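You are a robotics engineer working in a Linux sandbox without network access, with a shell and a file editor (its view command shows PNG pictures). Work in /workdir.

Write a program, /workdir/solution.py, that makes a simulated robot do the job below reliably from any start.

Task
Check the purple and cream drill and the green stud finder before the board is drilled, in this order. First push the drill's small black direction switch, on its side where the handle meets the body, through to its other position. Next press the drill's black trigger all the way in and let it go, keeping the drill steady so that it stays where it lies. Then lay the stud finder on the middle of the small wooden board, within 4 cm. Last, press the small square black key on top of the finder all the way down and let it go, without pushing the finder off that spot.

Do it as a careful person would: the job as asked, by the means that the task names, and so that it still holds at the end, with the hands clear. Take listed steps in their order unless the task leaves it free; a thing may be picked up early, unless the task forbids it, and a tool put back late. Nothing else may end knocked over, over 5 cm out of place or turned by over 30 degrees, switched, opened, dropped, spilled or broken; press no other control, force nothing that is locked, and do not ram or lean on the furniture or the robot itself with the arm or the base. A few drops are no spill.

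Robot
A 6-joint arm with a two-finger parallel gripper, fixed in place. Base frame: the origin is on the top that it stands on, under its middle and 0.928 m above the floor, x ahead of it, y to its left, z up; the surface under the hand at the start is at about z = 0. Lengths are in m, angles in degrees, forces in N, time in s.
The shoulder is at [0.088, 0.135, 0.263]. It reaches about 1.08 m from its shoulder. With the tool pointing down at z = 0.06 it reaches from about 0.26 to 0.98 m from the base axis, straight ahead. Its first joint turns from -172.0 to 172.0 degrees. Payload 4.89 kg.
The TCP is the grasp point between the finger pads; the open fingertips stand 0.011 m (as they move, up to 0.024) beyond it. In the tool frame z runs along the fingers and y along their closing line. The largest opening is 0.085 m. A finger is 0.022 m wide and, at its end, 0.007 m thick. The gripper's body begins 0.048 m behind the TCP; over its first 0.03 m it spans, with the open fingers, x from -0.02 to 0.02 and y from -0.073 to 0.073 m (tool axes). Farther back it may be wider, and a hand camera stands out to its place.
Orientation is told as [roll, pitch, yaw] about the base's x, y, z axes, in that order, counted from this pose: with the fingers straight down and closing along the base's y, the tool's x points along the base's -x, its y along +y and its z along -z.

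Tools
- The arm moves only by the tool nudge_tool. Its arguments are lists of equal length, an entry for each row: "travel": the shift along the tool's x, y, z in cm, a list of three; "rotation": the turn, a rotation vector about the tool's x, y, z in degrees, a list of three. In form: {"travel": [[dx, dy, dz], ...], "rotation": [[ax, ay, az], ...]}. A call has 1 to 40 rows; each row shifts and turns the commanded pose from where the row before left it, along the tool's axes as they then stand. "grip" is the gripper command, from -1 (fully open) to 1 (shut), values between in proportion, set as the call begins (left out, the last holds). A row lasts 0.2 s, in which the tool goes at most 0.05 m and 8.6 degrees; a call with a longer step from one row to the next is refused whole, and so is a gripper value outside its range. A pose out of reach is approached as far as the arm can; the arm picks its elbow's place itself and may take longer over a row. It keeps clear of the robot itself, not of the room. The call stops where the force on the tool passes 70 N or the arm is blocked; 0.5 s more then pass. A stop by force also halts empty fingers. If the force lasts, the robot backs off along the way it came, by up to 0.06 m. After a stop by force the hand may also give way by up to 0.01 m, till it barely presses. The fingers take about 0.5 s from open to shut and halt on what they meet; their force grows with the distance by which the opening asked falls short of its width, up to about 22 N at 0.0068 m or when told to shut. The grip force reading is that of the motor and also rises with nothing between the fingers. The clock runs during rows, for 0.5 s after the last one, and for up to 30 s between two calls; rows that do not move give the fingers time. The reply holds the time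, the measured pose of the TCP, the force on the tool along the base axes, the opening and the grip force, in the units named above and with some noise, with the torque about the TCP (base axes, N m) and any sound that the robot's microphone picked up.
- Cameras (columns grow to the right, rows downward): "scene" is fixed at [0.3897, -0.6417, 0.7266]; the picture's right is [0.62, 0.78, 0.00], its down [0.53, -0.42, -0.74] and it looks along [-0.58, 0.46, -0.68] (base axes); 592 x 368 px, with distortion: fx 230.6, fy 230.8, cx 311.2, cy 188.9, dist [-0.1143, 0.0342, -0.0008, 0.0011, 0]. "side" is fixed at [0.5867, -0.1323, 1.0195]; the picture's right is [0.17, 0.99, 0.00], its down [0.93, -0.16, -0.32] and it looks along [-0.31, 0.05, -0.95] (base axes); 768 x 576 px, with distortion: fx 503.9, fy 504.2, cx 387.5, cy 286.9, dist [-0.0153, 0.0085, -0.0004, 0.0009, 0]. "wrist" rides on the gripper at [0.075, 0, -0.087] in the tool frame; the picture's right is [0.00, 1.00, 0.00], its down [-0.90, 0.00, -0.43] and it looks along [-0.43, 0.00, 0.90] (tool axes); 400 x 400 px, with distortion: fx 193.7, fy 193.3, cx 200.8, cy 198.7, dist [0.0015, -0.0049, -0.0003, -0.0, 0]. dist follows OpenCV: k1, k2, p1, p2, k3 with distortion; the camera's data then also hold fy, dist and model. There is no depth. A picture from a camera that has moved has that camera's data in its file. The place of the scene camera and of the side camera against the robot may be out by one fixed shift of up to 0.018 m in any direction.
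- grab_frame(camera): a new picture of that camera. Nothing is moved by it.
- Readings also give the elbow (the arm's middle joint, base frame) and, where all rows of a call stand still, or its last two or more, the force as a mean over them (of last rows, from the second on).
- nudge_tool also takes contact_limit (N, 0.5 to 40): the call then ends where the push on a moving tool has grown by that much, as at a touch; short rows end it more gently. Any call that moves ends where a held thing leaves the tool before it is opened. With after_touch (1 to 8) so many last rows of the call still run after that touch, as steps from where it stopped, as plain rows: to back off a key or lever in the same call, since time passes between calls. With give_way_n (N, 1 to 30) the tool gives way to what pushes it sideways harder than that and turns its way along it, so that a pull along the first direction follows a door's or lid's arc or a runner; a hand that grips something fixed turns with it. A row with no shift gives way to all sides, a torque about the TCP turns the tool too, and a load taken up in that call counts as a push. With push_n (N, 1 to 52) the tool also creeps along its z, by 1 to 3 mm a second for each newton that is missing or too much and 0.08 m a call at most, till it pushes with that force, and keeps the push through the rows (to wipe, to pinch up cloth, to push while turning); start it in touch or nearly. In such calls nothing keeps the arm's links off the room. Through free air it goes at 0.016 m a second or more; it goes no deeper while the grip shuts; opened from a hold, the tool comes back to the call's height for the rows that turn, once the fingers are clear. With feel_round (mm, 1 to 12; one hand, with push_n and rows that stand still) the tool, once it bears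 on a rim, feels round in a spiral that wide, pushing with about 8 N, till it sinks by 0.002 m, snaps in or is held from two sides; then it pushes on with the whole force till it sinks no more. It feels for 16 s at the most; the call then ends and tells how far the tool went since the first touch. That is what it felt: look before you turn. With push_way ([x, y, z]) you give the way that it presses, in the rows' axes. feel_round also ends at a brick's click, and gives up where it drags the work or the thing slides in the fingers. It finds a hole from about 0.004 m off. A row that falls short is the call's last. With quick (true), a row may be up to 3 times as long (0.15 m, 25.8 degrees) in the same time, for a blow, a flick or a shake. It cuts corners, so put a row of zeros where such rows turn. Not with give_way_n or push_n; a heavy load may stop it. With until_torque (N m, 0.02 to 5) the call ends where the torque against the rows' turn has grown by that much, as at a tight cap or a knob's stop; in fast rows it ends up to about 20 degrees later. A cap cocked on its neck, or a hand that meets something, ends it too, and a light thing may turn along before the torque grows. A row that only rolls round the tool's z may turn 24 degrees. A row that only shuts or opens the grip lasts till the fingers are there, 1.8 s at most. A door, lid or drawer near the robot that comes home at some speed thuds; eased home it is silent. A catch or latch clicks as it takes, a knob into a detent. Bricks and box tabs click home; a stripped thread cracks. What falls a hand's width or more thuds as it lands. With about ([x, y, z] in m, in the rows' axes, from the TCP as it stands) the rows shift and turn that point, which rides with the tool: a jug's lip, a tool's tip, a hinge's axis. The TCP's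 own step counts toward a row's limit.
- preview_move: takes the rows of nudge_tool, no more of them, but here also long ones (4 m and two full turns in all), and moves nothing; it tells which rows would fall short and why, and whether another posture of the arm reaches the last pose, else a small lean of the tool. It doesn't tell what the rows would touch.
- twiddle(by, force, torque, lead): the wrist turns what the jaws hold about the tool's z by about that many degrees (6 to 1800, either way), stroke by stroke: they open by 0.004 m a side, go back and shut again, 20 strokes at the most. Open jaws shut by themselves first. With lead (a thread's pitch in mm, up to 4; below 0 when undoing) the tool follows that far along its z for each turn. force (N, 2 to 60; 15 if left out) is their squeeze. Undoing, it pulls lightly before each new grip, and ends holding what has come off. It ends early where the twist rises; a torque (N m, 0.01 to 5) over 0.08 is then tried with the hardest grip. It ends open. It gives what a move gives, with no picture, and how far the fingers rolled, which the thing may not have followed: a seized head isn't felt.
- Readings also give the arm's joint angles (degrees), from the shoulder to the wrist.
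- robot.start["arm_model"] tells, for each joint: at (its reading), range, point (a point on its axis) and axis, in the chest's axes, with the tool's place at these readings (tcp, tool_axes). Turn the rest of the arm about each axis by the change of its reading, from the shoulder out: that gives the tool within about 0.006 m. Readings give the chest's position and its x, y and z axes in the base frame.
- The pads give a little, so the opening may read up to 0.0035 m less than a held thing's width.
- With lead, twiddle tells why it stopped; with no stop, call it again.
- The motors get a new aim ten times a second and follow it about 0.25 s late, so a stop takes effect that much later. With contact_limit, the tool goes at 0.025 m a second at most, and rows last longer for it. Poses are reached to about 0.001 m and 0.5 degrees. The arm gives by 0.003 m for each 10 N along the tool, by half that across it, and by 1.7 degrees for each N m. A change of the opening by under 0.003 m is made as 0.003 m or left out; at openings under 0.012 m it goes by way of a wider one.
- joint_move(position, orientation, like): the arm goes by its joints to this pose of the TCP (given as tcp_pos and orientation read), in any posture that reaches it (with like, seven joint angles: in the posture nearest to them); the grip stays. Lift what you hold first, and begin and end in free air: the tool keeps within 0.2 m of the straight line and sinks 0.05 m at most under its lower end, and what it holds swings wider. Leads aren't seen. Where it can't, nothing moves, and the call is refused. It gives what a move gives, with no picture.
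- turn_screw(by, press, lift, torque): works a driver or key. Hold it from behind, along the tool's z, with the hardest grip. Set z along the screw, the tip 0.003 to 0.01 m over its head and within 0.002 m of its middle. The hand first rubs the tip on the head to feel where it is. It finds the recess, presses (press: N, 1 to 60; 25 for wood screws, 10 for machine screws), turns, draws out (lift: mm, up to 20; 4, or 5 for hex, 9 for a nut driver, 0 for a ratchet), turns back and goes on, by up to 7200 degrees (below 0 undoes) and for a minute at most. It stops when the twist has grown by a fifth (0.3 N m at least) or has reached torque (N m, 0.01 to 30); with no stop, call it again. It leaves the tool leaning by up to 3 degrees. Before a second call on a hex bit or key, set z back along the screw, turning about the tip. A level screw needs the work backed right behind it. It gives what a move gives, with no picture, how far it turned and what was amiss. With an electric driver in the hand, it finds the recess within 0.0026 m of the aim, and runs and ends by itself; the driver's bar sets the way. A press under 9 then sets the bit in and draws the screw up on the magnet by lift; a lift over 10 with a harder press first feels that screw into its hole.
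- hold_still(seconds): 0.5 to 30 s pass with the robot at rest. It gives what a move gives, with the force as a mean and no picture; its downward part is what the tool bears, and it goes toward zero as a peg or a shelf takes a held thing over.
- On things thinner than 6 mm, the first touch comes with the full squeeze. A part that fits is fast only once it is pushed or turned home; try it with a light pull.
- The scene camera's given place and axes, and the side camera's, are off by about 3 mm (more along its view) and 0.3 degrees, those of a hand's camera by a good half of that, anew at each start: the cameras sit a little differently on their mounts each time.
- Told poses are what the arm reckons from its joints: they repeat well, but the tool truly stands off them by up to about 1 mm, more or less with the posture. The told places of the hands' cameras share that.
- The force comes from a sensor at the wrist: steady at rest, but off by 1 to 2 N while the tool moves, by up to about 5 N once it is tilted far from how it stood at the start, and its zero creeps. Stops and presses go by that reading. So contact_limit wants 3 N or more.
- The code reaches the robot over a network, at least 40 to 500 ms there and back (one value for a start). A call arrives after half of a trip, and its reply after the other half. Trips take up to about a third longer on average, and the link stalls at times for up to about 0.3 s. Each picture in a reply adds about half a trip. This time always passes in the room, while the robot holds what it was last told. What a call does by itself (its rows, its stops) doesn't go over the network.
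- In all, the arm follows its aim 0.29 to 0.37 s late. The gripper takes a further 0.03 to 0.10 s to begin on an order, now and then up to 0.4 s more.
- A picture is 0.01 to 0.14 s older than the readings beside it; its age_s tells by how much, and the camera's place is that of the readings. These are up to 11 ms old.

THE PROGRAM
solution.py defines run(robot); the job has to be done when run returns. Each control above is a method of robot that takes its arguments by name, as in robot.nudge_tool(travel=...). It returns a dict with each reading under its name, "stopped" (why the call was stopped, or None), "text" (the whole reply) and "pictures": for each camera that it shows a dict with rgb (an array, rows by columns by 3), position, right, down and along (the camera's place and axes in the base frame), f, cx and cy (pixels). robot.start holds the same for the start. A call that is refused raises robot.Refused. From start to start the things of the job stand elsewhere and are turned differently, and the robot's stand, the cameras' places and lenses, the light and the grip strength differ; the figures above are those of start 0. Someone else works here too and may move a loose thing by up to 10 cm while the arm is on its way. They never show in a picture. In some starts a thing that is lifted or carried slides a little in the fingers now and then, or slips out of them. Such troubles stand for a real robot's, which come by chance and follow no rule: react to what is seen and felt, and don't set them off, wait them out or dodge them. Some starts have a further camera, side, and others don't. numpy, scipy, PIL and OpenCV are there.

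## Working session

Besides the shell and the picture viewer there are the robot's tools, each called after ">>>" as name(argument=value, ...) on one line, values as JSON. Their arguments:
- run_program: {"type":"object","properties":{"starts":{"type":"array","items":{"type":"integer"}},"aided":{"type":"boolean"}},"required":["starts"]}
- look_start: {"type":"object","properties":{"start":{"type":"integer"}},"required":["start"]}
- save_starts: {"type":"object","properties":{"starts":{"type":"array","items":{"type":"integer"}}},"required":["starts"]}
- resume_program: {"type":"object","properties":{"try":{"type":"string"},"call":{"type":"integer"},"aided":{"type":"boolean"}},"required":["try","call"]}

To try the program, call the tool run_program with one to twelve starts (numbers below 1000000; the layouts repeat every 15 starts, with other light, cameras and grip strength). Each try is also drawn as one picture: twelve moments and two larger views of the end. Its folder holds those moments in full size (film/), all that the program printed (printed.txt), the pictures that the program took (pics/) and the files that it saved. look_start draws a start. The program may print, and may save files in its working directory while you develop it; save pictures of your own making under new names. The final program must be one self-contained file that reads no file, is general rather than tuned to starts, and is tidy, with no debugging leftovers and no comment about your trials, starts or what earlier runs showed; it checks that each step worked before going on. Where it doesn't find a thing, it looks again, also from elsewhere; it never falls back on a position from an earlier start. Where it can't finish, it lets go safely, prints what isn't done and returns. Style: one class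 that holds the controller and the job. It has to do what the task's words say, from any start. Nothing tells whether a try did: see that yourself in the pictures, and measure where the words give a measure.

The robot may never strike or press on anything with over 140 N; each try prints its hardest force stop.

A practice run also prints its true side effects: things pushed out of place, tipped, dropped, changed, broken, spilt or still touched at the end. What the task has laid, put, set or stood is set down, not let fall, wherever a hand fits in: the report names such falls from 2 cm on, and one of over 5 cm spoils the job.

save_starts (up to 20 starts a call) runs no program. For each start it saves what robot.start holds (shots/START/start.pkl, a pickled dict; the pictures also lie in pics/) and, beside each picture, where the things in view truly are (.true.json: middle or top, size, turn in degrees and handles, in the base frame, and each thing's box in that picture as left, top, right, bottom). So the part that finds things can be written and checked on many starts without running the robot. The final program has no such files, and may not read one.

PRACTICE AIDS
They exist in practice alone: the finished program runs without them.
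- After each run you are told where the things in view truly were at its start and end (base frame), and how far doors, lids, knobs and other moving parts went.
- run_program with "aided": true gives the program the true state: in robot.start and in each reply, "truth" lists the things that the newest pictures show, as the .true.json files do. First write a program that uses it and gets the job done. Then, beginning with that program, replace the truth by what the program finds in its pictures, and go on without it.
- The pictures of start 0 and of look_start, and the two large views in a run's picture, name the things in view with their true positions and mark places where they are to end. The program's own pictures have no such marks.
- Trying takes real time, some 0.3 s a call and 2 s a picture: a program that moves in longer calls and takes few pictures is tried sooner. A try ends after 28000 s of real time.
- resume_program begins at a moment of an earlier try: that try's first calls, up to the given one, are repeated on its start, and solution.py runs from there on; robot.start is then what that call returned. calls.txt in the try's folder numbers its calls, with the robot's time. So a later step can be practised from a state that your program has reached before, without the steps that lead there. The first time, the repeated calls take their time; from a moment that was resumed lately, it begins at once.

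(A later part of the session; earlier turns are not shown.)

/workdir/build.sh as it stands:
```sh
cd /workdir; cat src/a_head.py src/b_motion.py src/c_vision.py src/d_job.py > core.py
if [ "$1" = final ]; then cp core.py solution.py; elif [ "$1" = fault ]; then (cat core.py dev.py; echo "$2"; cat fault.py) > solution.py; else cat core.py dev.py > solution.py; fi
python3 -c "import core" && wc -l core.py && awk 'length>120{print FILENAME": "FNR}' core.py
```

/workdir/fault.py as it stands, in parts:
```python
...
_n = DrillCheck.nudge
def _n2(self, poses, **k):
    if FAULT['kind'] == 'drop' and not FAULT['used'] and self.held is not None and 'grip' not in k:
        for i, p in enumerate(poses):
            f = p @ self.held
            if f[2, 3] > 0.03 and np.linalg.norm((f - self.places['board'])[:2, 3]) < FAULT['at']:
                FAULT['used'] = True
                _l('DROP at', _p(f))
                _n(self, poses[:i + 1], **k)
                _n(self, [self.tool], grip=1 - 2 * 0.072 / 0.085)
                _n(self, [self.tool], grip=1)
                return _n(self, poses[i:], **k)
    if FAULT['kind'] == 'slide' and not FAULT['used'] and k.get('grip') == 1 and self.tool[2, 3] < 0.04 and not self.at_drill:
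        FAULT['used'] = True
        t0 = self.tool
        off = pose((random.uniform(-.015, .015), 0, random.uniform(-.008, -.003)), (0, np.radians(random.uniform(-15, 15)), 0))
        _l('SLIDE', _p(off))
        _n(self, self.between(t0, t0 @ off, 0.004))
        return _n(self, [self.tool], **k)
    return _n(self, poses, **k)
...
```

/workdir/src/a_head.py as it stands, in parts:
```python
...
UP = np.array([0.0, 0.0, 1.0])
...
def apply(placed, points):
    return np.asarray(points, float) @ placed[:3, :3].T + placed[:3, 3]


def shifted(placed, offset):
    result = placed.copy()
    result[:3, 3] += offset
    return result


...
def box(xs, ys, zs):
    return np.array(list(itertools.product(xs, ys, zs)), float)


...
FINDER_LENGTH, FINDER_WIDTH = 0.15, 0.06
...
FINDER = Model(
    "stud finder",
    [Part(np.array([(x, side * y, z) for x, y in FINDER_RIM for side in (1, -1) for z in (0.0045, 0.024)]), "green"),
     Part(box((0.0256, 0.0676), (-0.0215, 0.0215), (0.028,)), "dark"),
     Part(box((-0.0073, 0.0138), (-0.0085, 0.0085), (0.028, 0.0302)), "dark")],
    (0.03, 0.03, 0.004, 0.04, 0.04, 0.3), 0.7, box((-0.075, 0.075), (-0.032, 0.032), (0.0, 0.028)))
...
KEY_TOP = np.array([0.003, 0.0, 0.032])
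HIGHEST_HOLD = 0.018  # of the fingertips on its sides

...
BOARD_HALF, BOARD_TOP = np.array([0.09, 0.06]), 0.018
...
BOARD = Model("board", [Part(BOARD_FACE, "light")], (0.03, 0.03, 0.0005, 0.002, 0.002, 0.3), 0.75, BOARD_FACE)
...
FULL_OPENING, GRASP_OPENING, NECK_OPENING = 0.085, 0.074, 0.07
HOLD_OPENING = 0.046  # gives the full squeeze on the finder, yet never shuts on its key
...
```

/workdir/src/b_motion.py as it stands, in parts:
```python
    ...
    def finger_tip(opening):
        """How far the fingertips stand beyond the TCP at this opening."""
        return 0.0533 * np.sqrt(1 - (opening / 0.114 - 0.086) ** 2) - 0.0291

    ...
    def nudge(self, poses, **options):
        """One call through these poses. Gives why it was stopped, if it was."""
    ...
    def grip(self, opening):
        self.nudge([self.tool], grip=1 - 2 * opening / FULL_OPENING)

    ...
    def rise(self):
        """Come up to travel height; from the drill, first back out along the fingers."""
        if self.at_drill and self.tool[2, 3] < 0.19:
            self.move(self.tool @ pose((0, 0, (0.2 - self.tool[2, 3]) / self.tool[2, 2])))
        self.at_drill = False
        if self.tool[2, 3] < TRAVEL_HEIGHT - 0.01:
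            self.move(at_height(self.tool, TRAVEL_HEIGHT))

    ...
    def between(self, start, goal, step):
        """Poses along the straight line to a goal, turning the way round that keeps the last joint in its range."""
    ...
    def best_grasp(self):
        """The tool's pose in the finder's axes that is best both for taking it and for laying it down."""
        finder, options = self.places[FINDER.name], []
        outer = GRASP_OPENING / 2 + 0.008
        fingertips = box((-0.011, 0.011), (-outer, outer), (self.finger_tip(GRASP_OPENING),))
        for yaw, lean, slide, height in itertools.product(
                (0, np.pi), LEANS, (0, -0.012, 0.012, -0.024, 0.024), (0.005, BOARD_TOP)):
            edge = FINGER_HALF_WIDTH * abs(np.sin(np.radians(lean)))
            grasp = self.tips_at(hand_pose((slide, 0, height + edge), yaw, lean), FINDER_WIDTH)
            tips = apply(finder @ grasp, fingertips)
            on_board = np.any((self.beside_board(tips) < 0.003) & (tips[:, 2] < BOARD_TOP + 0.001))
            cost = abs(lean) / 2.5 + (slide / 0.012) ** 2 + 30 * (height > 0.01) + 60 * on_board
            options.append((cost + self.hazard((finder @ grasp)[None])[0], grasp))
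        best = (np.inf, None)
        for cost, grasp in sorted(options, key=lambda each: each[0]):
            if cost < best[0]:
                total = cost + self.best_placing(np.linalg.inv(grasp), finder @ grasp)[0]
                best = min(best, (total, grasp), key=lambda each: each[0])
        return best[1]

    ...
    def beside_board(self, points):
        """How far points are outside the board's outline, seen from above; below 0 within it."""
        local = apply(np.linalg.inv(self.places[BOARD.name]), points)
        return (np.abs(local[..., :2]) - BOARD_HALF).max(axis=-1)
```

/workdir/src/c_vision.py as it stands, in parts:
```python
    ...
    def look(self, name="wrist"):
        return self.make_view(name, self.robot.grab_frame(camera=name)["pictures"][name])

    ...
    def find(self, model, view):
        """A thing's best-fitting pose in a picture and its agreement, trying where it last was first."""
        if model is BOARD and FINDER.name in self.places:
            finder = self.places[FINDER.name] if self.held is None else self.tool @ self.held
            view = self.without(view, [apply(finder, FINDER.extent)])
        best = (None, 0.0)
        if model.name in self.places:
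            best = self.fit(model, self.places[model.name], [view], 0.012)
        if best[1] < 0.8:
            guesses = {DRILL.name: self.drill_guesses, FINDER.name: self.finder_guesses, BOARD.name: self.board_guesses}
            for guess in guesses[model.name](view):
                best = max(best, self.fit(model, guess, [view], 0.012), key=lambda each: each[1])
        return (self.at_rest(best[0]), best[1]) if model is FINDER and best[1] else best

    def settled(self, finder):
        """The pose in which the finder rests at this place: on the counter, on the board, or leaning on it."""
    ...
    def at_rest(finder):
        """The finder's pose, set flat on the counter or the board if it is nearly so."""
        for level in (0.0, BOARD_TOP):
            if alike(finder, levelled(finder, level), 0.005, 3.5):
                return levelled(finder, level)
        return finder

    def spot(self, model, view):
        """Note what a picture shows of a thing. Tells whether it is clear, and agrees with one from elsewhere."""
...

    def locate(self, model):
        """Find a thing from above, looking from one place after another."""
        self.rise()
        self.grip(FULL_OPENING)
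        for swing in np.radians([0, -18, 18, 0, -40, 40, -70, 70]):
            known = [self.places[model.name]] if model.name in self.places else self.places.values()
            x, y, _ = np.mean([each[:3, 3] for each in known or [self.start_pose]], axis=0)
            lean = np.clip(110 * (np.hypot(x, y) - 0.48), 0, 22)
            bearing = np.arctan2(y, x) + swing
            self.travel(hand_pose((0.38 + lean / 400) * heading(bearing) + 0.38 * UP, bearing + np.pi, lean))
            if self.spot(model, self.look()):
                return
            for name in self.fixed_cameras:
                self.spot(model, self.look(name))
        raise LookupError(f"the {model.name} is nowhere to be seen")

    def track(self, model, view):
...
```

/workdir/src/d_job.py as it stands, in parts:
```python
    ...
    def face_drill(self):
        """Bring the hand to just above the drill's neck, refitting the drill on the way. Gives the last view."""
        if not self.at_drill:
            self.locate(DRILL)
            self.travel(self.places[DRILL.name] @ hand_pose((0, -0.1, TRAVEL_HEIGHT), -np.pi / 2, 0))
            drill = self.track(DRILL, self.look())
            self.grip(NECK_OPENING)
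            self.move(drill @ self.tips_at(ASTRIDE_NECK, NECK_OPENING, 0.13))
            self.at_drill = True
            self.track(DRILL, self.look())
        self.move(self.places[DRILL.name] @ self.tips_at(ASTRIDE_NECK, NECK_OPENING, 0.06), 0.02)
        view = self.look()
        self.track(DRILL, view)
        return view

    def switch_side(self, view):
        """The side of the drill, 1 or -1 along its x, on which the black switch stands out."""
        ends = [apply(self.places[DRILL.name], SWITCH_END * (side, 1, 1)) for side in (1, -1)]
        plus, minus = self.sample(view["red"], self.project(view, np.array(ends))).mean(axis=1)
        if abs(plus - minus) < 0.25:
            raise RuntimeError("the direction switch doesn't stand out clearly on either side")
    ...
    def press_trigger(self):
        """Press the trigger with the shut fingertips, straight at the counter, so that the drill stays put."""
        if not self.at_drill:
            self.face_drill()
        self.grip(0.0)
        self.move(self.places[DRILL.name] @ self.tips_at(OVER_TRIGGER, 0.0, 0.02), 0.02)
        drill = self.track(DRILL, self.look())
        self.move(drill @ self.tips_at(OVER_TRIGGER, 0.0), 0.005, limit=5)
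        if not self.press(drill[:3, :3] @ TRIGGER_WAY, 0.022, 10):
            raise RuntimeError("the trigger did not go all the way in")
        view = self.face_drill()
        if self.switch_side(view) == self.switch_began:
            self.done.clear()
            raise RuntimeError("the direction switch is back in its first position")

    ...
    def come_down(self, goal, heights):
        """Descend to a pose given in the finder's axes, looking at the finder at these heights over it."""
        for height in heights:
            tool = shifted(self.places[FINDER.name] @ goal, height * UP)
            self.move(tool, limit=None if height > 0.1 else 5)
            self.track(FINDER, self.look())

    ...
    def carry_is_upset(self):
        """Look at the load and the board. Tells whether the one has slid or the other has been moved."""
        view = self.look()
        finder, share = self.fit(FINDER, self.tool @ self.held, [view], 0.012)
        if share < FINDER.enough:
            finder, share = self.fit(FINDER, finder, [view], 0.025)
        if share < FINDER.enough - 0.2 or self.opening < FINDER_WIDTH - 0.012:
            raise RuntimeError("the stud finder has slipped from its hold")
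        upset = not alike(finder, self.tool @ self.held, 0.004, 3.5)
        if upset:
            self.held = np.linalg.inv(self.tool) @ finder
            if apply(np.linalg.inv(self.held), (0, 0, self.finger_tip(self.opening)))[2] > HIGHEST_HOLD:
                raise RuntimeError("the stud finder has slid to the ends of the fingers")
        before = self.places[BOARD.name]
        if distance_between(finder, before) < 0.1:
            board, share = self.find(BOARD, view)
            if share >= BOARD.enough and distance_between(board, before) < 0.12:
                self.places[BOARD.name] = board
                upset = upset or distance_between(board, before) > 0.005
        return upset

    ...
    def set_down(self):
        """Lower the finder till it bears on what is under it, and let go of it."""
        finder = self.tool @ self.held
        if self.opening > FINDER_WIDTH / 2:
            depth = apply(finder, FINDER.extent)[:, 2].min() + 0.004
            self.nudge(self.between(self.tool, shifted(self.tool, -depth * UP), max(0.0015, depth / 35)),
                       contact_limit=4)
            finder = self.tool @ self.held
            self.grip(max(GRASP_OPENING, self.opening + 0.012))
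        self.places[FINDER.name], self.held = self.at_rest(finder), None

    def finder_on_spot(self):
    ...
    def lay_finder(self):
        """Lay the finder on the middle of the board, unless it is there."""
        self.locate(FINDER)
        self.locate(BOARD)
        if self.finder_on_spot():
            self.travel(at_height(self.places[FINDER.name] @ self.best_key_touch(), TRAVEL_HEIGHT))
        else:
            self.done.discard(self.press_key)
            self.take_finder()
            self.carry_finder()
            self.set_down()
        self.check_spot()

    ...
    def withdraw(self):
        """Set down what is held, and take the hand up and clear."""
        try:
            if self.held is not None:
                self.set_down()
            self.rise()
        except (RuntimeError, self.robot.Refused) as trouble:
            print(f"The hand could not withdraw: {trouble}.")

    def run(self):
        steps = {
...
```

```bash
cd /workdir && cat > ed.py <<'E'
def sub(p, a, b):
    s=open(p).read(); assert s.count(a)==1, (p, a, s.count(a)); open(p,'w').write(s.replace(a,b))
A,B,C,D=['src/'+n for n in ('a_head.py','b_motion.py','c_vision.py','d_job.py')]
E
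python3 - <<'E'
from ed import *
sub(C,'''        if best[1] < 0.8:
''','''        if best[1] < (0.9 if model is FINDER else 0.8):
''')
sub(C,'''    def locate(self, model):
        """Find a thing from above, looking from one place after another."""
        self.rise()
        self.grip(FULL_OPENING)
        for swing in np.radians([0, -18, 18, 0, -40, 40, -70, 70]):
            known = [self.places[model.name]] if model.name in self.places else self.places.values()
            x, y, _ = np.mean([each[:3, 3] for each in known or [self.start_pose]], axis=0)
''','''    def locate(self, *models):
        """Find things from above, looking from one place after another."""
        self.rise()
        self.grip(FULL_OPENING)
        missing = models
        for swing in np.radians([0, -18, 18, 0, -40, 40, -70, 70]):
            known = [self.places[model.name] for model in missing if model.name in self.places]
            x, y, _ = np.mean([each[:3, 3] for each in known or self.places.values() or [self.start_pose]], axis=0)
''')
sub(C,'''            if self.spot(model, self.look()):
                return
            for name in self.fixed_cameras:
                self.spot(model, self.look(name))
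        raise LookupError(f"the {model.name} is nowhere to be seen")
''','''            view = self.look()
            clear = [model.name for model in models if self.spot(model, view)]
            missing = [model for model in missing if model.name not in clear]
            if not missing:
                return
            for view, model in itertools.product(map(self.look, self.fixed_cameras), missing):
                self.spot(model, view)
        raise LookupError(f"the {missing[0].name} is nowhere to be seen")
''')
sub(D,'''        self.locate(FINDER)
        self.locate(BOARD)
''','''        self.locate(FINDER, BOARD)
''')
sub(B,'''(0, -0.012, 0.012, -0.024, 0.024), (0.005, BOARD_TOP)):''','''(0, -0.012, 0.012, -0.024, 0.024), (0.005, 0.01, 0.015, 0.02)):''')
sub(B,'''            on_board = np.any((self.beside_board(tips) < 0.003) & (tips[:, 2] < BOARD_TOP + 0.001))
            cost = abs(lean) / 2.5 + (slide / 0.012) ** 2 + 30 * (height > 0.01) + 60 * on_board
''','''            grounded = np.any(tips[:, 2] < 0.002 + BOARD_TOP * (self.beside_board(tips) < 0.003))
            cost = abs(lean) / 2.5 + (slide / 0.012) ** 2 + ((height - 0.005) / 0.0025) ** 2 + 80 * grounded
''')
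sub(B,'''fingertips = box((-0.011, 0.011), (-outer, outer), (self.finger_tip(GRASP_OPENING),))''',
'''fingertips = box((-0.011, 0.011), (-outer, -0.033, 0.033, outer), (self.finger_tip(GRASP_OPENING),))''')
sub(D,'''            tool = shifted(self.places[FINDER.name] @ goal, height * UP)
''','''            square = min(height, 0.03)
            tool = shifted(self.places[FINDER.name] @ shifted(goal, square * UP), (height - square) * UP)
''')
sub(D,'''        self.grip(0.0)
        self.held = np.linalg.inv(grasp)''','''        self.grip(HOLD_OPENING)
        self.held = np.linalg.inv(grasp)''')
sub(D,'''or self.opening < FINDER_WIDTH - 0.012:''','''or self.opening < HOLD_OPENING + 0.005:''')
sub(D,'''        if self.opening > FINDER_WIDTH / 2:
            depth = apply(finder, FINDER.extent)[:, 2].min() + 0.004
            self.nudge(self.between(self.tool, shifted(self.tool, -depth * UP), max(0.0015, depth / 35)),
                       contact_limit=4)
            finder = self.tool @ self.held
            self.grip(max(GRASP_OPENING, self.opening + 0.012))
        self.places[FINDER.name], self.held = self.at_rest(finder), None
''','''        if self.opening > HOLD_OPENING + 0.005:
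            depth = apply(finder, FINDER.extent)[:, 2].min() + 0.004
            self.nudge(self.between(self.tool, shifted(self.tool, -depth * UP), max(0.0015, depth / 35)),
                       contact_limit=4)
        self.places[FINDER.name], self.held = self.settled(self.tool @ self.held), None
        self.grip(np.clip(self.opening + 0.014, GRASP_OPENING, FULL_OPENING))
''')
sub(D,'''        finder = self.tool @ self.held
        if self.opening > HOLD_OPENING + 0.005:
            depth = apply(finder, FINDER.extent)''','''        if self.opening > HOLD_OPENING + 0.005:
            depth = apply(self.tool @ self.held, FINDER.extent)''')
sub(D,'''        try:
            if self.held is not None:
                self.set_down()
            self.rise()
        except (RuntimeError, self.robot.Refused) as trouble:
            print(f"The hand could not withdraw: {trouble}.")
''','''        for _ in range(3):
            try:
                if self.held is not None:
                    self.set_down()
                return self.rise()
            except (RuntimeError, self.robot.Refused) as trouble:
                print(f"Setback while withdrawing: {trouble}.")
''')
sub(A,'HIGHEST_HOLD = 0.018','HIGHEST_HOLD = 0.019')
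s=open('fault.py').read()
s=s.replace("""                _n(self, [self.tool], grip=1)
                return _n(self, poses[i:], **k)""","""                _n(self, [self.tool], grip=1 - 2 * HOLD_OPENING / 0.085)
                return 'injected: the held thing left the tool' if self.opening < 0.05 else _n(self, poses[i:], **k)""")
s=s.replace("k.get('grip') == 1 and","k.get('grip') == 1 - 2 * HOLD_OPENING / FULL_OPENING and").replace("f[2, 3] > 0.03","f[2, 3] > 0.04")
open('fault.py','w').write(s)
E
sh build.sh fault "KINDS=['drop']; AT=(0.07,0.125)"; cat plan_test.py | head -60
```

```text
937 core.py
from core import *
import lib,time,sys
class R: pass
TD=pose((0.284,-0.2315,0),np.radians(136.6)*UP)
def tpose(t,z=0): return pose((t['centre'][0],t['centre'][1],z),np.radians(t['yaw'])*UP)
A,B=np.array([0.60,-0.50]),np.array([0.87,-0.23])
def wall_pts(m):
    w=(0.63-m[...,0]-m[...,1])/np.sqrt(2)
    t=np.clip((m[...,:2]-A)@(B-A)/((B-A)@(B-A)),0,1.2)
    return np.minimum(w,np.linalg.norm(m[...,:2]-A-t[...,None]*(B-A),axis=-1))
def wall(j,tools):
    m,r=j.hand_balls(np.asarray(tools)); return (wall_pts(m)-r).min()
def one(s,F=None,v=True):
    r=R(); r.start=lib.load(s); t=lib.truth(s); j=DrillCheck(r)
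    j.places={'drill':TD,'stud finder':tpose(t['stud finder']) if F is None else F,'board':tpose(t['stain sample board'])}
    F=j.places['stud finder']; b=j.places['board']; t0=time.time()
    x,y=b[:2,3]; lean=np.clip(110*(np.hypot(x,y)-0.48),0,22); be=np.arctan2(y,x)
    j.tool=hand_pose((0.38+lean/400)*heading(be)+0.38*UP,be+np.pi,lean)
    g=j.best_grasp(); G=F@g; r0=j.route(at_height(G,0.34),0.035); w0=wall(j,r0)
    j.tool=G; d1=j.drill_clearance(G[None])[0]; w1=wall(j,[G]); hz=j.hazard(G[None])[0]; j.held=np.linalg.inv(g)
    j.tool=levelled(F,CARRY_HEIGHT)@g; c,P=j.best_placing(j.held,j.tool); r1=j.route(at_height(P,CARRY_HEIGHT)@g,0.015)
    w2=wall(j,r1); d2=j.drill_clearance(r1).min(); d3=j.drill_clearance((P@g)[None])[0]; w3=wall(j,[P@g]); j.held=None
    j.places['stud finder']=P; j.tool=at_height(P@g,0.22); k=j.best_key_touch(); r2=j.route(at_height(P@k,0.22),0.035)
    w4=wall(j,r2); d4=j.drill_clearance((P@k)[None])[0]
    le=lambda T:np.degrees(np.arcsin(-T[2,0]))
    roll=lambda T:np.degrees(j.wrist(T[None])[3][0])
    o='%2d F(%.2f %.2f %4d) grasp lean %3d slide %3d z%2d roll %4d hz %4.1f| place off %2d roll %4d c %4.1f n%2d| key lean %3d roll %4d| wall %4d %4d %4d %4d %4d| drill %4d %4d %4d %4d| %.1fs'%(s,*F[:2,3],np.degrees(yaw_of(F)),round(le(g)),1000*g[0,3],1000*g[2,3],roll(G),hz,1000*np.linalg.norm((P-b)[:2,3]),roll(P@g),c,len(r1),round(le(k)),roll(P@k),*(1000*np.array([w0,w1,w2,w3,w4,d1,d2,d3,d4])),time.time()-t0)
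    if v or min(w0,w1,w2,w3,w4)<0.004 or min(d1,d2,d3,d4)<0.012 or g[2,3]>0.035: print(o,flush=True)
if __name__=='__main__':
    for s in range(15): one(s)
    rng=np.random.default_rng(0); n=0
    while n<int(sys.argv[1]):
        s=rng.integers(15); t=lib.truth(s); F=shifted(tpose(t['stud finder']),rng.uniform(0.04,0.1)*heading(rng.uniform(0,7)))@pose((0,0,0),rng.uniform(-.3,.3)*UP)
        P=apply(F,box(np.linspace(-.075,.075,9),np.linspace(-.032,.032,5),(0.01,)))
        l=apply(np.linalg.inv(TD),P)[:,None]; dd=np.linalg.norm(l-np.clip(l,DRILL_BLOCKS[:,0],DRILL_BLOCKS[:,1]),axis=-1).min()
        bb=(np.abs(apply(np.linalg.inv(tpose(t['stain sample board'])),P)[:,:2])-BOARD_HALF).max(1).min()
        if wall_pts(P).min()<0.01 or dd<0.01 or bb<0.008 or (P[:,0]+P[:,1]).min()<-0.16: continue
        n+=1; one(s,F,False)
```

>>> run_program(starts=[18,25,27,28,33,31])

```text
start 18: the program ran to its end; ended at 165 s after 119 calls; force stops 0; side effects: none; picture: runs/013_start18/film.png
truly, at the start (base frame, m): cordless drill direction switch middle [0.281, -0.228, 0.087], slid to 0.004 (shut -0.004, open 0.004); cordless drill trigger middle [0.301, -0.213, 0.1], slid to -0.0 (shut 0.0, open 0.008); stud finder middle [0.441, -0.452, 0.014], turned -86.0 degrees; stain sample board middle [0.678, -0.236, 0.009], turned -15.0 degrees; stud finder key middle [0.441, -0.455, 0.029], slid to -0.0 (shut 0.0, open 0.003); cordless drill chuck middle [0.276, -0.24, 0.173], turned to -0.0 degrees (shut 0.0, open 360.0); cordless drill middle [0.308, -0.205, 0.067], turned 137.0 degrees; cordless drill battery middle [0.384, -0.126, 0.055], turned 137.0 degrees
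truly, at the end (base frame, m): cordless drill direction switch middle [0.287, -0.234, 0.087], slid to -0.004 (shut -0.004, open 0.004); cordless drill trigger middle [0.301, -0.213, 0.1], slid to -0.0 (shut 0.0, open 0.008); stud finder middle [0.675, -0.236, 0.032], turned 1.0 degrees; stain sample board middle [0.678, -0.236, 0.009], turned -15.0 degrees; stud finder key middle [0.678, -0.236, 0.047], slid to -0.0 (shut 0.0, open 0.003); cordless drill battery middle [0.384, -0.126, 0.055], turned 137.0 degrees; cordless drill chuck middle [0.276, -0.24, 0.173], turned to -20256.8 degrees (shut 0.0, open 360.0)
truly, parts that move: cordless drill direction switch slides from -4 (shut) to 4 (open) mm: 4 at the start, -4 to 4 on the way, -4 at the end; cordless drill trigger slides from 0 (shut) to 8 (open) mm: -0 at the start, -0 to 8 on the way, -0 at the end; stud finder key slides from 0 (shut) to 3 (open) mm: -0 at the start, -0 to 3 on the way, -0 at the end; cordless drill chuck turns from 0 (shut) to 360 (open) degrees: -0 at the start, -20256.8 to -0 on the way, -20256.8 at the end; phone side key slides from 0 (shut) to 1 (open) mm: -0 at the start, -0 to -0 on the way, -0 at the end
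FAULT drop 0.101
Setback while trying to lay the stud finder on the middle of the board: the move was stopped: injected: the held thing left the tool.
All four steps are done.

start 25: the program ran to its end; ended at 199 s after 123 calls; force stops 0; side effects: none; picture: runs/013_start25/film.png
truly, at the start (base frame, m): cordless drill direction switch middle [0.281, -0.228, 0.087], slid to 0.004 (shut -0.004, open 0.004); cordless drill trigger middle [0.301, -0.213, 0.1], slid to -0.0 (shut 0.0, open 0.008); stud finder middle [0.39, -0.445, 0.014], turned 8.0 degrees; stain sample board middle [0.577, -0.247, 0.009], turned 107.0 degrees; stud finder key middle [0.393, -0.444, 0.029], slid to -0.0 (shut 0.0, open 0.003); cordless drill chuck middle [0.276, -0.24, 0.173], turned to -0.0 degrees (shut 0.0, open 360.0); cordless drill middle [0.308, -0.205, 0.067], turned 137.0 degrees; cordless drill battery middle [0.384, -0.126, 0.055], turned 137.0 degrees
truly, at the end (base frame, m): cordless drill direction switch middle [0.287, -0.234, 0.087], slid to -0.004 (shut -0.004, open 0.004); cordless drill trigger middle [0.301, -0.213, 0.1], slid to -0.0 (shut 0.0, open 0.008); stud finder middle [0.566, -0.254, 0.032], turned 107.0 degrees; stain sample board middle [0.577, -0.247, 0.009], turned 107.0 degrees; stud finder key middle [0.565, -0.252, 0.047], slid to -0.0 (shut 0.0, open 0.003); cordless drill chuck middle [0.276, -0.24, 0.173], turned to -20621.0 degrees (shut 0.0, open 360.0); cordless drill battery middle [0.384, -0.126, 0.055], turned 137.0 degrees; cordless drill middle [0.308, -0.206, 0.067], turned 137.0 degrees
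truly, parts that move: cordless drill direction switch slides from -4 (shut) to 4 (open) mm: 4 at the start, -4 to 4 on the way, -4 at the end; cordless drill trigger slides from 0 (shut) to 8 (open) mm: -0 at the start, -0 to 8 on the way, -0 at the end; stud finder key slides from 0 (shut) to 3 (open) mm: -0 at the start, -0 to 3 on the way, -0 at the end; cordless drill chuck turns from 0 (shut) to 360 (open) degrees: -0 at the start, -20621 to -0 on the way, -20621 at the end
FAULT drop 0.102
Setback while trying to lay the stud finder on the middle of the board: the move was stopped: injected: the held thing left the tool.
All four steps are done.

start 27: the program ran to its end; ended at 174 s after 121 calls; force stops 0; side effects: none; picture: runs/013_start27/film.png
truly, at the start (base frame, m): cordless drill trigger middle [0.301, -0.213, 0.1], slid to -0.0 (shut 0.0, open 0.008); stud finder middle [0.367, -0.435, 0.014], turned 44.0 degrees; stain sample board middle [0.538, -0.307, 0.009], turned -164.0 degrees; stud finder key middle [0.369, -0.433, 0.029], slid to -0.0 (shut 0.0, open 0.003); cordless drill chuck middle [0.276, -0.24, 0.173], turned to -0.0 degrees (shut 0.0, open 360.0); cordless drill battery middle [0.384, -0.126, 0.055], turned 137.0 degrees; cordless drill middle [0.308, -0.205, 0.067], turned 137.0 degrees
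truly, at the end (base frame, m): cordless drill direction switch middle [0.287, -0.234, 0.087], slid to -0.004 (shut -0.004, open 0.004); cordless drill trigger middle [0.301, -0.213, 0.1], slid to -0.0 (shut 0.0, open 0.008); stud finder middle [0.527, -0.301, 0.032], turned 151.0 degrees; stain sample board middle [0.538, -0.307, 0.009], turned -164.0 degrees; stud finder key middle [0.525, -0.299, 0.047], slid to -0.0 (shut 0.0, open 0.003); cordless drill chuck middle [0.276, -0.24, 0.173], turned to -18887.8 degrees (shut 0.0, open 360.0); cordless drill battery middle [0.384, -0.126, 0.055], turned 137.0 degrees; cordless drill middle [0.308, -0.206, 0.067], turned 137.0 degrees
truly, parts that move: cordless drill trigger slides from 0 (shut) to 8 (open) mm: -0 at the start, -0 to 8 on the way, -0 at the end; stud finder key slides from 0 (shut) to 3 (open) mm: -0 at the start, -0 to 3 on the way, -0 at the end; cordless drill chuck turns from 0 (shut) to 360 (open) degrees: -0 at the start, -18887.8 to -0 on the way, -18887.8 at the end; cordless drill direction switch slides from -4 (shut) to 4 (open) mm: 4 at the start, -4 to 4 on the way, -4 at the end
FAULT drop 0.123
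Setback while trying to lay the stud finder on the middle of the board: the move was stopped: injected: the held thing left the tool.
All four steps are done.

start 28: the program ran to its end; ended at 514 s after 244 calls; force stops 0; side effects: none; picture: runs/013_start28/film.png
truly, at the start (base frame, m): cordless drill direction switch middle [0.281, -0.228, 0.087], slid to 0.004 (shut -0.004, open 0.004); cordless drill trigger middle [0.301, -0.213, 0.1], slid to -0.0 (shut 0.0, open 0.008); stud finder middle [0.453, -0.504, 0.014], turned 8.0 degrees; stain sample board middle [0.477, -0.23, 0.009], turned 40.0 degrees; stud finder key middle [0.456, -0.504, 0.029], slid to -0.0 (shut 0.0, open 0.003); cordless drill battery middle [0.384, -0.126, 0.055], turned 137.0 degrees; cordless drill chuck middle [0.276, -0.24, 0.173], turned to -0.0 degrees (shut 0.0, open 360.0); cordless drill middle [0.308, -0.205, 0.067], turned 137.0 degrees
truly, at the end (base frame, m): cordless drill direction switch middle [0.287, -0.234, 0.087], slid to -0.004 (shut -0.004, open 0.004); cordless drill trigger middle [0.301, -0.214, 0.1], slid to -0.0 (shut 0.0, open 0.008); stud finder middle [0.361, -0.298, 0.026], turned 48.0 degrees; stain sample board middle [0.477, -0.23, 0.009], turned 40.0 degrees; stud finder key middle [0.361, -0.297, 0.041], slid to -0.0 (shut 0.0, open 0.003); cordless drill chuck middle [0.276, -0.24, 0.173], turned to -19406.8 degrees (shut 0.0, open 360.0); cordless drill middle [0.308, -0.206, 0.067], turned 136.0 degrees; cordless drill battery middle [0.384, -0.126, 0.055], turned 136.0 degrees
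truly, parts that move: cordless drill direction switch slides from -4 (shut) to 4 (open) mm: 4 at the start, -4 to 4 on the way, -4 at the end; cordless drill trigger slides from 0 (shut) to 8 (open) mm: -0 at the start, -0 to 8 on the way, -0 at the end; stud finder key slides from 0 (shut) to 3 (open) mm: -0 at the start, -0 to 0.9 on the way, -0 at the end; cordless drill chuck turns from 0 (shut) to 360 (open) degrees: -0 at the start, -19406.8 to -0 on the way, -19406.8 at the end; phone side key slides from 0 (shut) to 1 (open) mm: -0 at the start, -0 to -0 on the way, -0 at the end
 the stud finder on the middle of the board: the move was stopped: stopped in row 2: the force on the tool changed by as much as was asked; the commanded pose now lies on the row's line, as far along as the tool got.
Setback while trying to lay the stud finder on the middle of the board: the move was stopped: stopped in row 2: the force on the tool changed by as much as was asked; the commanded pose now lies on the row's line, as far along as the tool got.
Setback while trying to lay the stud finder on the middle of the board: the move was stopped: stopped in row 2: the force on the tool changed by as much as was asked; the commanded pose now lies on the row's line, as far along as the tool got.
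Setback while trying to lay the stud finder on the middle of the board: the move was stopped: stopped in row 2: the force on the tool changed by as much as was asked; the commanded pose now lies on the row's line, as far along as the tool got.
Setback while trying to lay the stud finder on the middle of the board: the move was stopped: stopped in row 2: the force on the tool changed by as much as was asked; the commanded pose now lies on the row's line, as far along as the tool got.
Setback while trying to lay the stud finder on the middle of the board: the move was stopped: stopped in row 2: the force on the tool changed by as much as was asked; the commanded pose now lies on the row's line, as far along as the tool got.
Setback while trying to lay the stud finder on the middle of the board: the move was stopped: stopped in row 2: the force on the tool changed by as much as was asked; the commanded pose now lies on the row's line, as far along as the tool got.
Setback while trying to lay the stud finder on the middle of the board: the move was stopped: stopped in row 2: the force on the tool changed by as much as was asked; the commanded pose now lies on the row's line, as far along as the tool got.
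Setback while trying to lay the stud finder on the middle of the board: the move was stopped: stopped in row 2: the force on the tool changed by as much as was asked; the commanded pose now lies on the row's line, as far along as the tool got.
Setback while trying to lay the stud finder on the middle of the board: the move was stopped: stopped in row 2: the force on the tool changed by as much as was asked; the commanded pose now lies on the row's line, as far along as the tool got.
Not done: lay the stud finder on the middle of the board; press the stud finder's key.

start 33: the program ran to its end; ended at 181 s after 120 calls; force stops 0; side effects: none; picture: runs/013_start33/film.png
truly, at the start (base frame, m): cordless drill trigger middle [0.301, -0.213, 0.1], slid to -0.0 (shut 0.0, open 0.008); stud finder middle [0.441, -0.452, 0.014], turned -86.0 degrees; stain sample board middle [0.678, -0.236, 0.009], turned -15.0 degrees; stud finder key middle [0.441, -0.455, 0.029], slid to -0.0 (shut 0.0, open 0.003); cordless drill chuck middle [0.276, -0.24, 0.173], turned to -0.0 degrees (shut 0.0, open 360.0); cordless drill middle [0.308, -0.205, 0.067], turned 137.0 degrees; cordless drill battery middle [0.384, -0.126, 0.055], turned 137.0 degrees
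truly, at the end (base frame, m): cordless drill trigger middle [0.301, -0.213, 0.1], slid to -0.0 (shut 0.0, open 0.008); stud finder middle [0.677, -0.236, 0.032], turned 16.0 degrees; stain sample board middle [0.678, -0.236, 0.009], turned -15.0 degrees; stud finder key middle [0.679, -0.235, 0.047], slid to -0.0 (shut 0.0, open 0.003); cordless drill battery middle [0.384, -0.126, 0.055], turned 137.0 degrees; cordless drill chuck middle [0.276, -0.24, 0.173], turned to -19344.0 degrees (shut 0.0, open 360.0)
truly, parts that move: cordless drill trigger slides from 0 (shut) to 8 (open) mm: -0 at the start, -0 to 8 on the way, -0 at the end; stud finder key slides from 0 (shut) to 3 (open) mm: -0 at the start, -0 to 3 on the way, -0 at the end; cordless drill chuck turns from 0 (shut) to 360 (open) degrees: -0 at the start, -19344 to -0 on the way, -19344 at the end; cordless drill direction switch slides from -4 (shut) to 4 (open) mm: 4 at the start, -4 to 4 on the way, -4 at the end; phone side key slides from 0 (shut) to 1 (open) mm: -0 at the start, -0 to -0 on the way, -0 at the end
FAULT drop 0.097
Setback while trying to lay the stud finder on the middle of the board: the move was stopped: injected: the held thing left the tool.
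All four steps are done.

start 31: the program ran to its end; ended at 187 s after 118 calls; force stops 0; side effects: none; picture: runs/013_start31/film.png
truly, at the start (base frame, m): cordless drill direction switch middle [0.281, -0.229, 0.087], slid to 0.004 (shut -0.004, open 0.004); cordless drill trigger middle [0.301, -0.213, 0.1], slid to -0.0 (shut 0.0, open 0.008); stud finder middle [0.53, -0.405, 0.014], turned 63.0 degrees; stain sample board middle [0.685, -0.257, 0.009], turned 61.0 degrees; stud finder key middle [0.531, -0.402, 0.029], slid to -0.0 (shut 0.0, open 0.003); cordless drill chuck middle [0.276, -0.24, 0.173], turned to -0.0 degrees (shut 0.0, open 360.0); cordless drill middle [0.308, -0.206, 0.067], turned 137.0 degrees
truly, at the end (base frame, m): cordless drill direction switch middle [0.287, -0.234, 0.087], slid to -0.004 (shut -0.004, open 0.004); cordless drill trigger middle [0.301, -0.213, 0.1], slid to -0.0 (shut 0.0, open 0.008); stud finder middle [0.676, -0.249, 0.032], turned 32.0 degrees; stain sample board middle [0.685, -0.257, 0.009], turned 62.0 degrees; stud finder key middle [0.678, -0.248, 0.047], slid to -0.0 (shut 0.0, open 0.003); cordless drill battery middle [0.384, -0.126, 0.055], turned 137.0 degrees; cordless drill chuck middle [0.276, -0.24, 0.173], turned to -22123.6 degrees (shut 0.0, open 360.0)
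truly, parts that move: cordless drill direction switch slides from -4 (shut) to 4 (open) mm: 4 at the start, -4 to 4 on the way, -4 at the end; cordless drill trigger slides from 0 (shut) to 8 (open) mm: -0 at the start, -0 to 8 on the way, -0 at the end; stud finder key slides from 0 (shut) to 3 (open) mm: -0 at the start, -0 to 3 on the way, -0 at the end; cordless drill chuck turns from 0 (shut) to 360 (open) degrees: -0 at the start, -22123.6 to -0 on the way, -22123.6 at the end; phone side key slides from 0 (shut) to 1 (open) mm: -0 at the start, -0 to -0 on the way, -0 at the end
FAULT drop 0.099
Setback while trying to lay the stud finder on the middle of the board: the move was stopped: injected: the held thing left the tool.
All four steps are done.
```

```bash
cd /workdir && awk '/DROP/{f=1} f{print; n++} n>75{exit}' runs/013_start28/log.txt | cut -c1-150 | grep -v route
```

```text
DROP at (0.4406 -0.3269 0.0440 y61.4 t0.1)
t102.0 n6 {} (0.4387 -0.3294 0.0691 y61.3 t11.7) e1.1 F [-0.4, -0.8, -1.5] w0.0601 J7 56.7  
t103.2 n1 {'grip': -0.6941176470588233} (0.4386 -0.3296 0.0691 y61.3 t11.7) e0.2 F [-0.2, -0.6, 0.3] w0.0715 J7 56.7 click 
t104.5 n1 {'grip': -0.08235294117647052} (0.4386 -0.3297 0.0693 y61.3 t11.7) e0.2 F [-0.8, -0.5, 1.1] w0.0461 J7 56.7  
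WITHDRAW the move was stopped: injected: the held thing left the tool
t105.7 n1 {'grip': np.float64(-0.7411764705882351)} (0.4384 -0.3297 0.0693 y61.4 t11.9) e0.2 F [-0.2, -0.6, 0.1] w0.0741 J7 56.4  
t108.1 n8 {} (0.4401 -0.3297 0.3402 y61.4 t11.8) e1.7 F [-0.4, -0.7, -0.3] w0.0741 J7 56.7  
t109.3 n1 {'grip': -1.0} (0.4402 -0.3299 0.3399 y61.4 t11.9) e0.4 F [0.0, -0.6, -0.3] w0.0853 J7 56.6  
t112.0 n2 {'contact_limit': 8} (0.4283 -0.2870 0.3450 y72.4 t9.5) e0.8 F [-0.1, -0.8, -0.1] w0.0853 J7 48.6  
t115.7 n14 {} (0.3380 -0.2060 0.3804 y148.7 t6.0) e0.6 F [0.0, 0.0, -0.1] w0.0853 J7 -30.1  
   find stud finder (0.3623 -0.2987 0.0101 y48.0 t9.0) 0.99 cam z 0.46
   find board (0.4756 -0.2317 -0.0000 y40.0 t0.0) 0.94 cam z 0.46
   find stud finder (0.3732 -0.2871 0.0142 y47.6 t10.1) 0.96 cam z 0.57
t117.6 n1 {} (0.3132 -0.2274 0.3801 y143.6 t4.8) e0.3 F [-0.1, -0.3, -0.1] w0.0853 J7 -30.4  
t123.7 n4 {'contact_limit': 8} (0.2145 -0.3135 0.3800 y124.4 t0.2) e0.3 F [0.2, -0.4, 0.0] w0.0853 J7 -30.7  
   find stud finder (0.3623 -0.2972 0.0104 y48.2 t9.8) 1.00 cam z 0.47
   find board (0.4745 -0.2309 -0.0000 y39.6 t0.0) 0.92 cam z 0.47
   grasp (-0.0159 0.0000 0.0256 y0.0 t12.0)
t128.8 n4 {'contact_limit': 8} (0.2944 -0.2668 0.3699 y102.8 t6.3) e0.5 F [-0.1, -0.6, -0.1] w0.0853 J7 5.6  
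t130.6 n5 {} (0.3695 -0.2362 0.3563 y75.4 t14.1) e0.5 F [-0.1, -0.4, 0.3] w0.0853 J7 39.8  
t134.7 n5 {'contact_limit': 8} (0.3483 -0.3121 0.3404 y48.6 t21.8) e0.6 F [-0.9, 0.0, 0.5] w0.0853 J7 52.8  
t135.9 n1 {'grip': -0.7411764705882351} (0.3483 -0.3121 0.3404 y48.6 t21.8) e0.0 F [-0.9, -0.1, 0.6] w0.0743 J7 52.8  
t137.7 n5 {} (0.3445 -0.3147 0.1922 y48.5 t21.5) e0.6 F [-0.6, -0.5, 0.5] w0.0743 J7 52.4  
   find stud finder (0.3620 -0.2963 0.0114 y47.8 t8.9) 1.00 cam z 0.30
t142.5 n3 {'contact_limit': 5} (0.3452 -0.3134 0.1045 y48.2 t21.1) e0.6 F [-0.7, -0.2, 0.4] w0.0743 J7 53.1  
   find stud finder (0.3622 -0.2969 0.0118 y47.8 t8.2) 1.00 cam z 0.21
t144.7 n2 {'contact_limit': 5} (0.3454 -0.3140 0.0863 y47.5 t20.3) e21.7 F [-0.2, -1.2, 1.5] w0.0743 J7 54.3  stopped in row 2: the force on the tool 
WITHDRAW the move was stopped: stopped in row 2: the force on the tool changed by as much as was asked; the commanded pose now lies on the row's line,
t147.1 n8 {} (0.3442 -0.3128 0.3403 y47.6 t20.3) e1.7 F [-0.8, -0.3, -0.1] w0.0743 J7 54.0  
t148.4 n1 {'grip': -1.0} (0.3443 -0.3129 0.3401 y47.7 t20.4) e0.2 F [-0.9, -0.5, 0.0] w0.0853 J7 54.0  
t152.0 n2 {'contact_limit': 8} (0.3772 -0.2549 0.3480 y47.7 t20.3) e0.4 F [-1.0, -0.8, -0.1] w0.0853 J7 61.1  
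t157.0 n21 {} (0.3244 -0.2057 0.3801 y148.1 t1.5) e0.9 F [0.4, -0.6, -0.1] w0.0853 J7 -30.2  
   find stud finder (0.3628 -0.2983 0.0101 y47.6 t8.4) 0.99 cam z 0.46
   find board (0.4762 -0.2310 -0.0001 y40.0 t0.0) 0.96 cam z 0.46
   grasp (-0.0159 0.0000 0.0306 y0.0 t12.0)
t161.3 n14 {} (0.3887 -0.2397 0.3505 y69.8 t15.4) e0.6 F [-0.3, -0.6, 0.2] w0.0853 J7 46.4  
t165.5 n4 {'contact_limit': 8} (0.3486 -0.3131 0.3402 y47.9 t20.6) e0.4 F [-0.4, -0.3, 0.5] w0.0853 J7 54.2  
t166.7 n1 {'grip': -0.7411764705882351} (0.3486 -0.3130 0.3402 y48.0 t20.5) e0.1 F [-0.5, -0.2, 0.3] w0.0743 J7 54.2  
t168.5 n5 {} (0.3461 -0.3161 0.1971 y47.7 t20.5) e1.0 F [-0.9, -1.0, 0.3] w0.0743 J7 54.0  
   find stud finder (0.3621 -0.2963 0.0112 y47.8 t8.4) 1.00 cam z 0.30
t173.2 n3 {'contact_limit': 5} (0.3452 -0.3141 0.1092 y47.8 t20.3) e0.6 F [-0.7, -0.3, 0.6] w0.0743 J7 53.9  
   find stud finder (0.3620 -0.2970 0.0120 y47.8 t7.9) 1.00 cam z 0.22
t175.7 n2 {'contact_limit': 5} (0.3452 -0.3141 0.0854 y48.1 t19.7) e15.5 F [-0.4, -1.0, 1.2] w0.0743 J7 54.1  stopped in row 2: the force on the tool 
WITHDRAW the move was stopped: stopped in row 2: the force on the tool changed by as much as was asked; the commanded pose now lies on the row's line,
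t178.2 n8 {} (0.3433 -0.3134 0.3409 y48.2 t19.6) e2.2 F [-0.8, -0.5, 0.0] w0.0743 J7 53.7  
t179.4 n1 {'grip': -1.0} (0.3433 -0.3136 0.3408 y48.2 t19.7) e0.2 F [-0.8, -0.8, 0.2] w0.0853 J7 53.7  
t183.6 n5 {'contact_limit': 8} (0.3662 -0.2507 0.3634 y65.0 t16.2) e0.7 F [-0.5, -1.0, 0.2] w0.0853 J7 46.5  
t187.4 n15 {} (0.3243 -0.2043 0.3803 y147.8 t1.3) e1.0 F [0.2, -0.5, 0.0] w0.0853 J7 -29.9  
   find stud finder (0.3620 -0.2986 0.0104 y47.7 t8.3) 0.99 cam z 0.47
   find board (0.4754 -0.2314 -0.0001 y40.0 t0.0) 0.94 cam z 0.47
   grasp (-0.0159 0.0000 0.0306 y0.0 t12.0)
t191.6 n14 {} (0.3883 -0.2403 0.3501 y69.8 t15.6) e0.4 F [-0.3, -0.5, 0.4] w0.0853 J7 46.2  
t195.8 n4 {'contact_limit': 8} (0.3478 -0.3127 0.3410 y48.1 t19.7) e1.1 F [-0.6, -0.6, -0.1] w0.0853 J7 54.5  
t197.0 n1 {'grip': -0.7411764705882351} (0.3479 -0.3134 0.3407 y48.1 t19.7) e0.8 F [-0.7, -0.1, 0.6] w0.0743 J7 54.4  
t198.9 n5 {} (0.3447 -0.3150 0.1979 y47.7 t20.6) e1.0 F [-0.9, -0.9, 0.3] w0.0743 J7 53.7  
   find stud finder (0.3619 -0.2962 0.0109 y47.7 t8.5) 1.00 cam z 0.30
t203.6 n3 {'contact_limit': 5} (0.3452 -0.3138 0.1084 y47.7 t20.5) e0.8 F [-0.9, -0.4, 0.5] w0.0743 J7 53.9  
   find stud finder (0.3620 -0.2970 0.0116 y47.8 t7.8) 1.00 cam z 0.22
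t206.1 n2 {'contact_limit': 5} (0.3456 -0.3148 0.0853 y48.0 t19.7) e15.8 F [0.0, -0.9, 1.2] w0.0743 J7 54.2  stopped in row 2: the force on the tool c
WITHDRAW the move was stopped: stopped in row 2: the force on the tool changed by as much as was asked; the commanded pose now lies on the row's line,
t208.5 n8 {} (0.3429 -0.3132 0.3406 y48.1 t19.7) e3.2 F [-0.8, -0.5, 0.0] w0.0743 J7 53.7  
t209.8 n1 {'grip': -1.0} (0.3429 -0.3134 0.3404 y48.1 t19.8) e0.3 F [-0.8, -0.5, 0.1] w0.0853 J7 53.6  
t213.9 n5 {'contact_limit': 8} (0.3657 -0.2504 0.3640 y64.9 t16.6) e0.6 F [-0.1, -0.7, 0.4] w0.0853 J7 46.3  
t217.7 n15 {} (0.3245 -0.2057 0.3794 y147.7 t1.6) e1.0 F [0.4, -0.6, -0.5] w0.0853 J7 -29.4  
   find stud finder (0.3625 -0.2988 0.0099 y47.6 t8.0) 0.98 cam z 0.46
   find board (0.4761 -0.2315 -0.0001 y39.9 t0.0) 0.91 cam z 0.46
   grasp (-0.0159 0.0000 0.0306 y0.0 t12.0)
```

View /workdir/runs/013_start28/film.png

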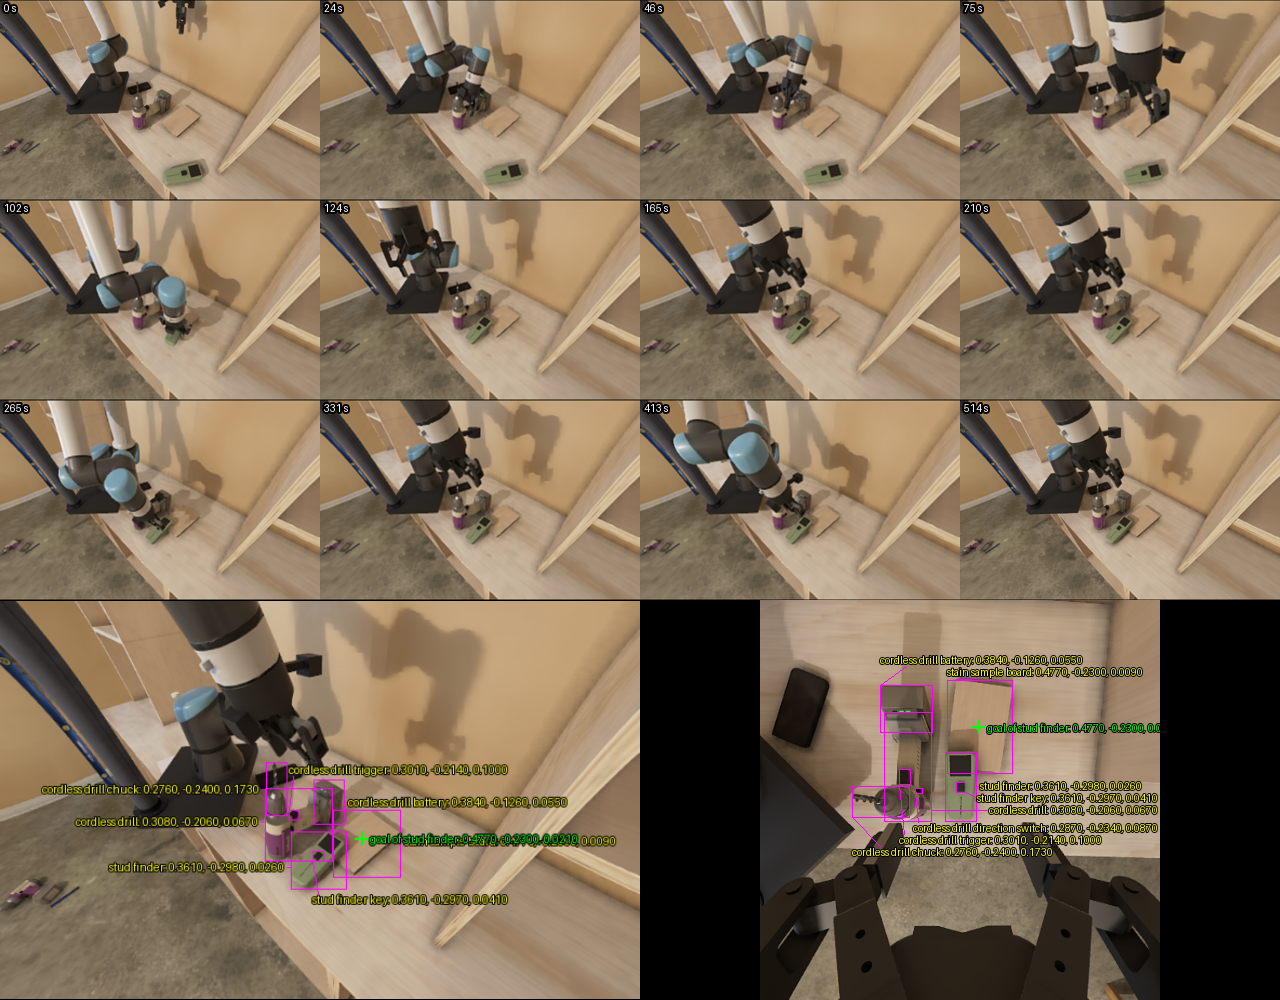

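```bash
cd /workdir && for f in $(grep -l "has been moved" runs/0*/log.txt); do echo $f; grep -B8 -m1 "WITHDRAW the stud finder has been moved" $f | grep "find stud" | tail -2; done; timeout 550 python3 plan_test.py 120 | tail -n +16 | cut -c1-200
```

```text
runs/009_start0/log.txt
   find stud finder (0.5924 -0.2278 0.0000 y40.1 t0.0) 1.00 cam z 0.18
   find stud finder (0.5156 -0.2619 0.0000 y40.7 t0.0) 0.89 cam z 0.14
runs/010_start115/log.txt
   find stud finder (0.3874 -0.4451 0.0000 y8.0 t0.0) 0.88 cam z 0.27
   find stud finder (0.4354 -0.3737 0.0000 y13.7 t0.0) 0.94 cam z 0.18
runs/011_start20/log.txt
   find stud finder (0.5033 -0.4765 0.0000 y128.7 t0.0) 0.96 cam z 0.18
   find stud finder (0.5534 -0.4182 0.0000 y121.9 t0.0) 0.98 cam z 0.14
runs/011_start29/log.txt
   find stud finder (0.5595 -0.3656 0.0000 y144.1 t0.0) 1.00 cam z 0.18
   find stud finder (0.5034 -0.3167 0.0000 y143.1 t0.0) 1.00 cam z 0.14
runs/012_start21/log.txt
   find stud finder (0.4872 -0.2925 0.0000 y130.6 t0.0) 1.00 cam z 0.27
   find stud finder (0.4764 -0.3606 0.0000 y134.2 t0.0) 0.98 cam z 0.18
 1 F(0.55 -0.49   77) grasp lean   0 slide  12 z23 roll   47 hz  4.6| place off 10 roll   25 c  2.9 n20| key lean   0 roll   24| wall  -14  -14   -2   42   61| drill  187  116  167  181| 0.4s
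 1 F(0.60 -0.43   50) grasp lean   0 slide   0 z23 roll   79 hz 17.4| place off 10 roll   24 c  4.0 n17| key lean   0 roll   24| wall  -17  -17  -12   42   61| drill  193  119  176  181| 0.4s
 2 F(0.52 -0.51  -27) grasp lean   0 slide   0 z23 roll  -31 hz 17.5| place off  0 roll  -51 c  0.5 n15| key lean   0 roll  -51| wall   23   26   -6   56   54| drill  191  163  155  168| 0.3s
 9 F(0.35 -0.30   53) grasp lean -24 slide -31 z26 roll   45 hz 445.5| place off  0 roll   61 c  1.5 n15| key lean   0 roll   33| wall  162  247  133  133  138| drill   -6    4   34   46| 0.3s
 1 F(0.57 -0.44   51) grasp lean   0 slide  12 z23 roll   76 hz 13.1| place off 10 roll   25 c  3.2 n19| key lean   0 roll   24| wall   -8   -8    3   42   61| drill  175  112  167  181| 0.4s
 2 F(0.52 -0.55  -29) grasp lean   0 slide   0 z23 roll  -31 hz 17.5| place off  0 roll  -51 c  0.5 n18| key lean   0 roll  -51| wall   17   33   -4   56   54| drill  218  149  155  168| 0.4s
 2 F(0.52 -0.50  -35) grasp lean   0 slide   0 z23 roll  -23 hz 17.4| place off  0 roll  -51 c  0.6 n15| key lean   0 roll  -51| wall   23   28   -1   56   54| drill  180  148  155  168| 0.4s
```

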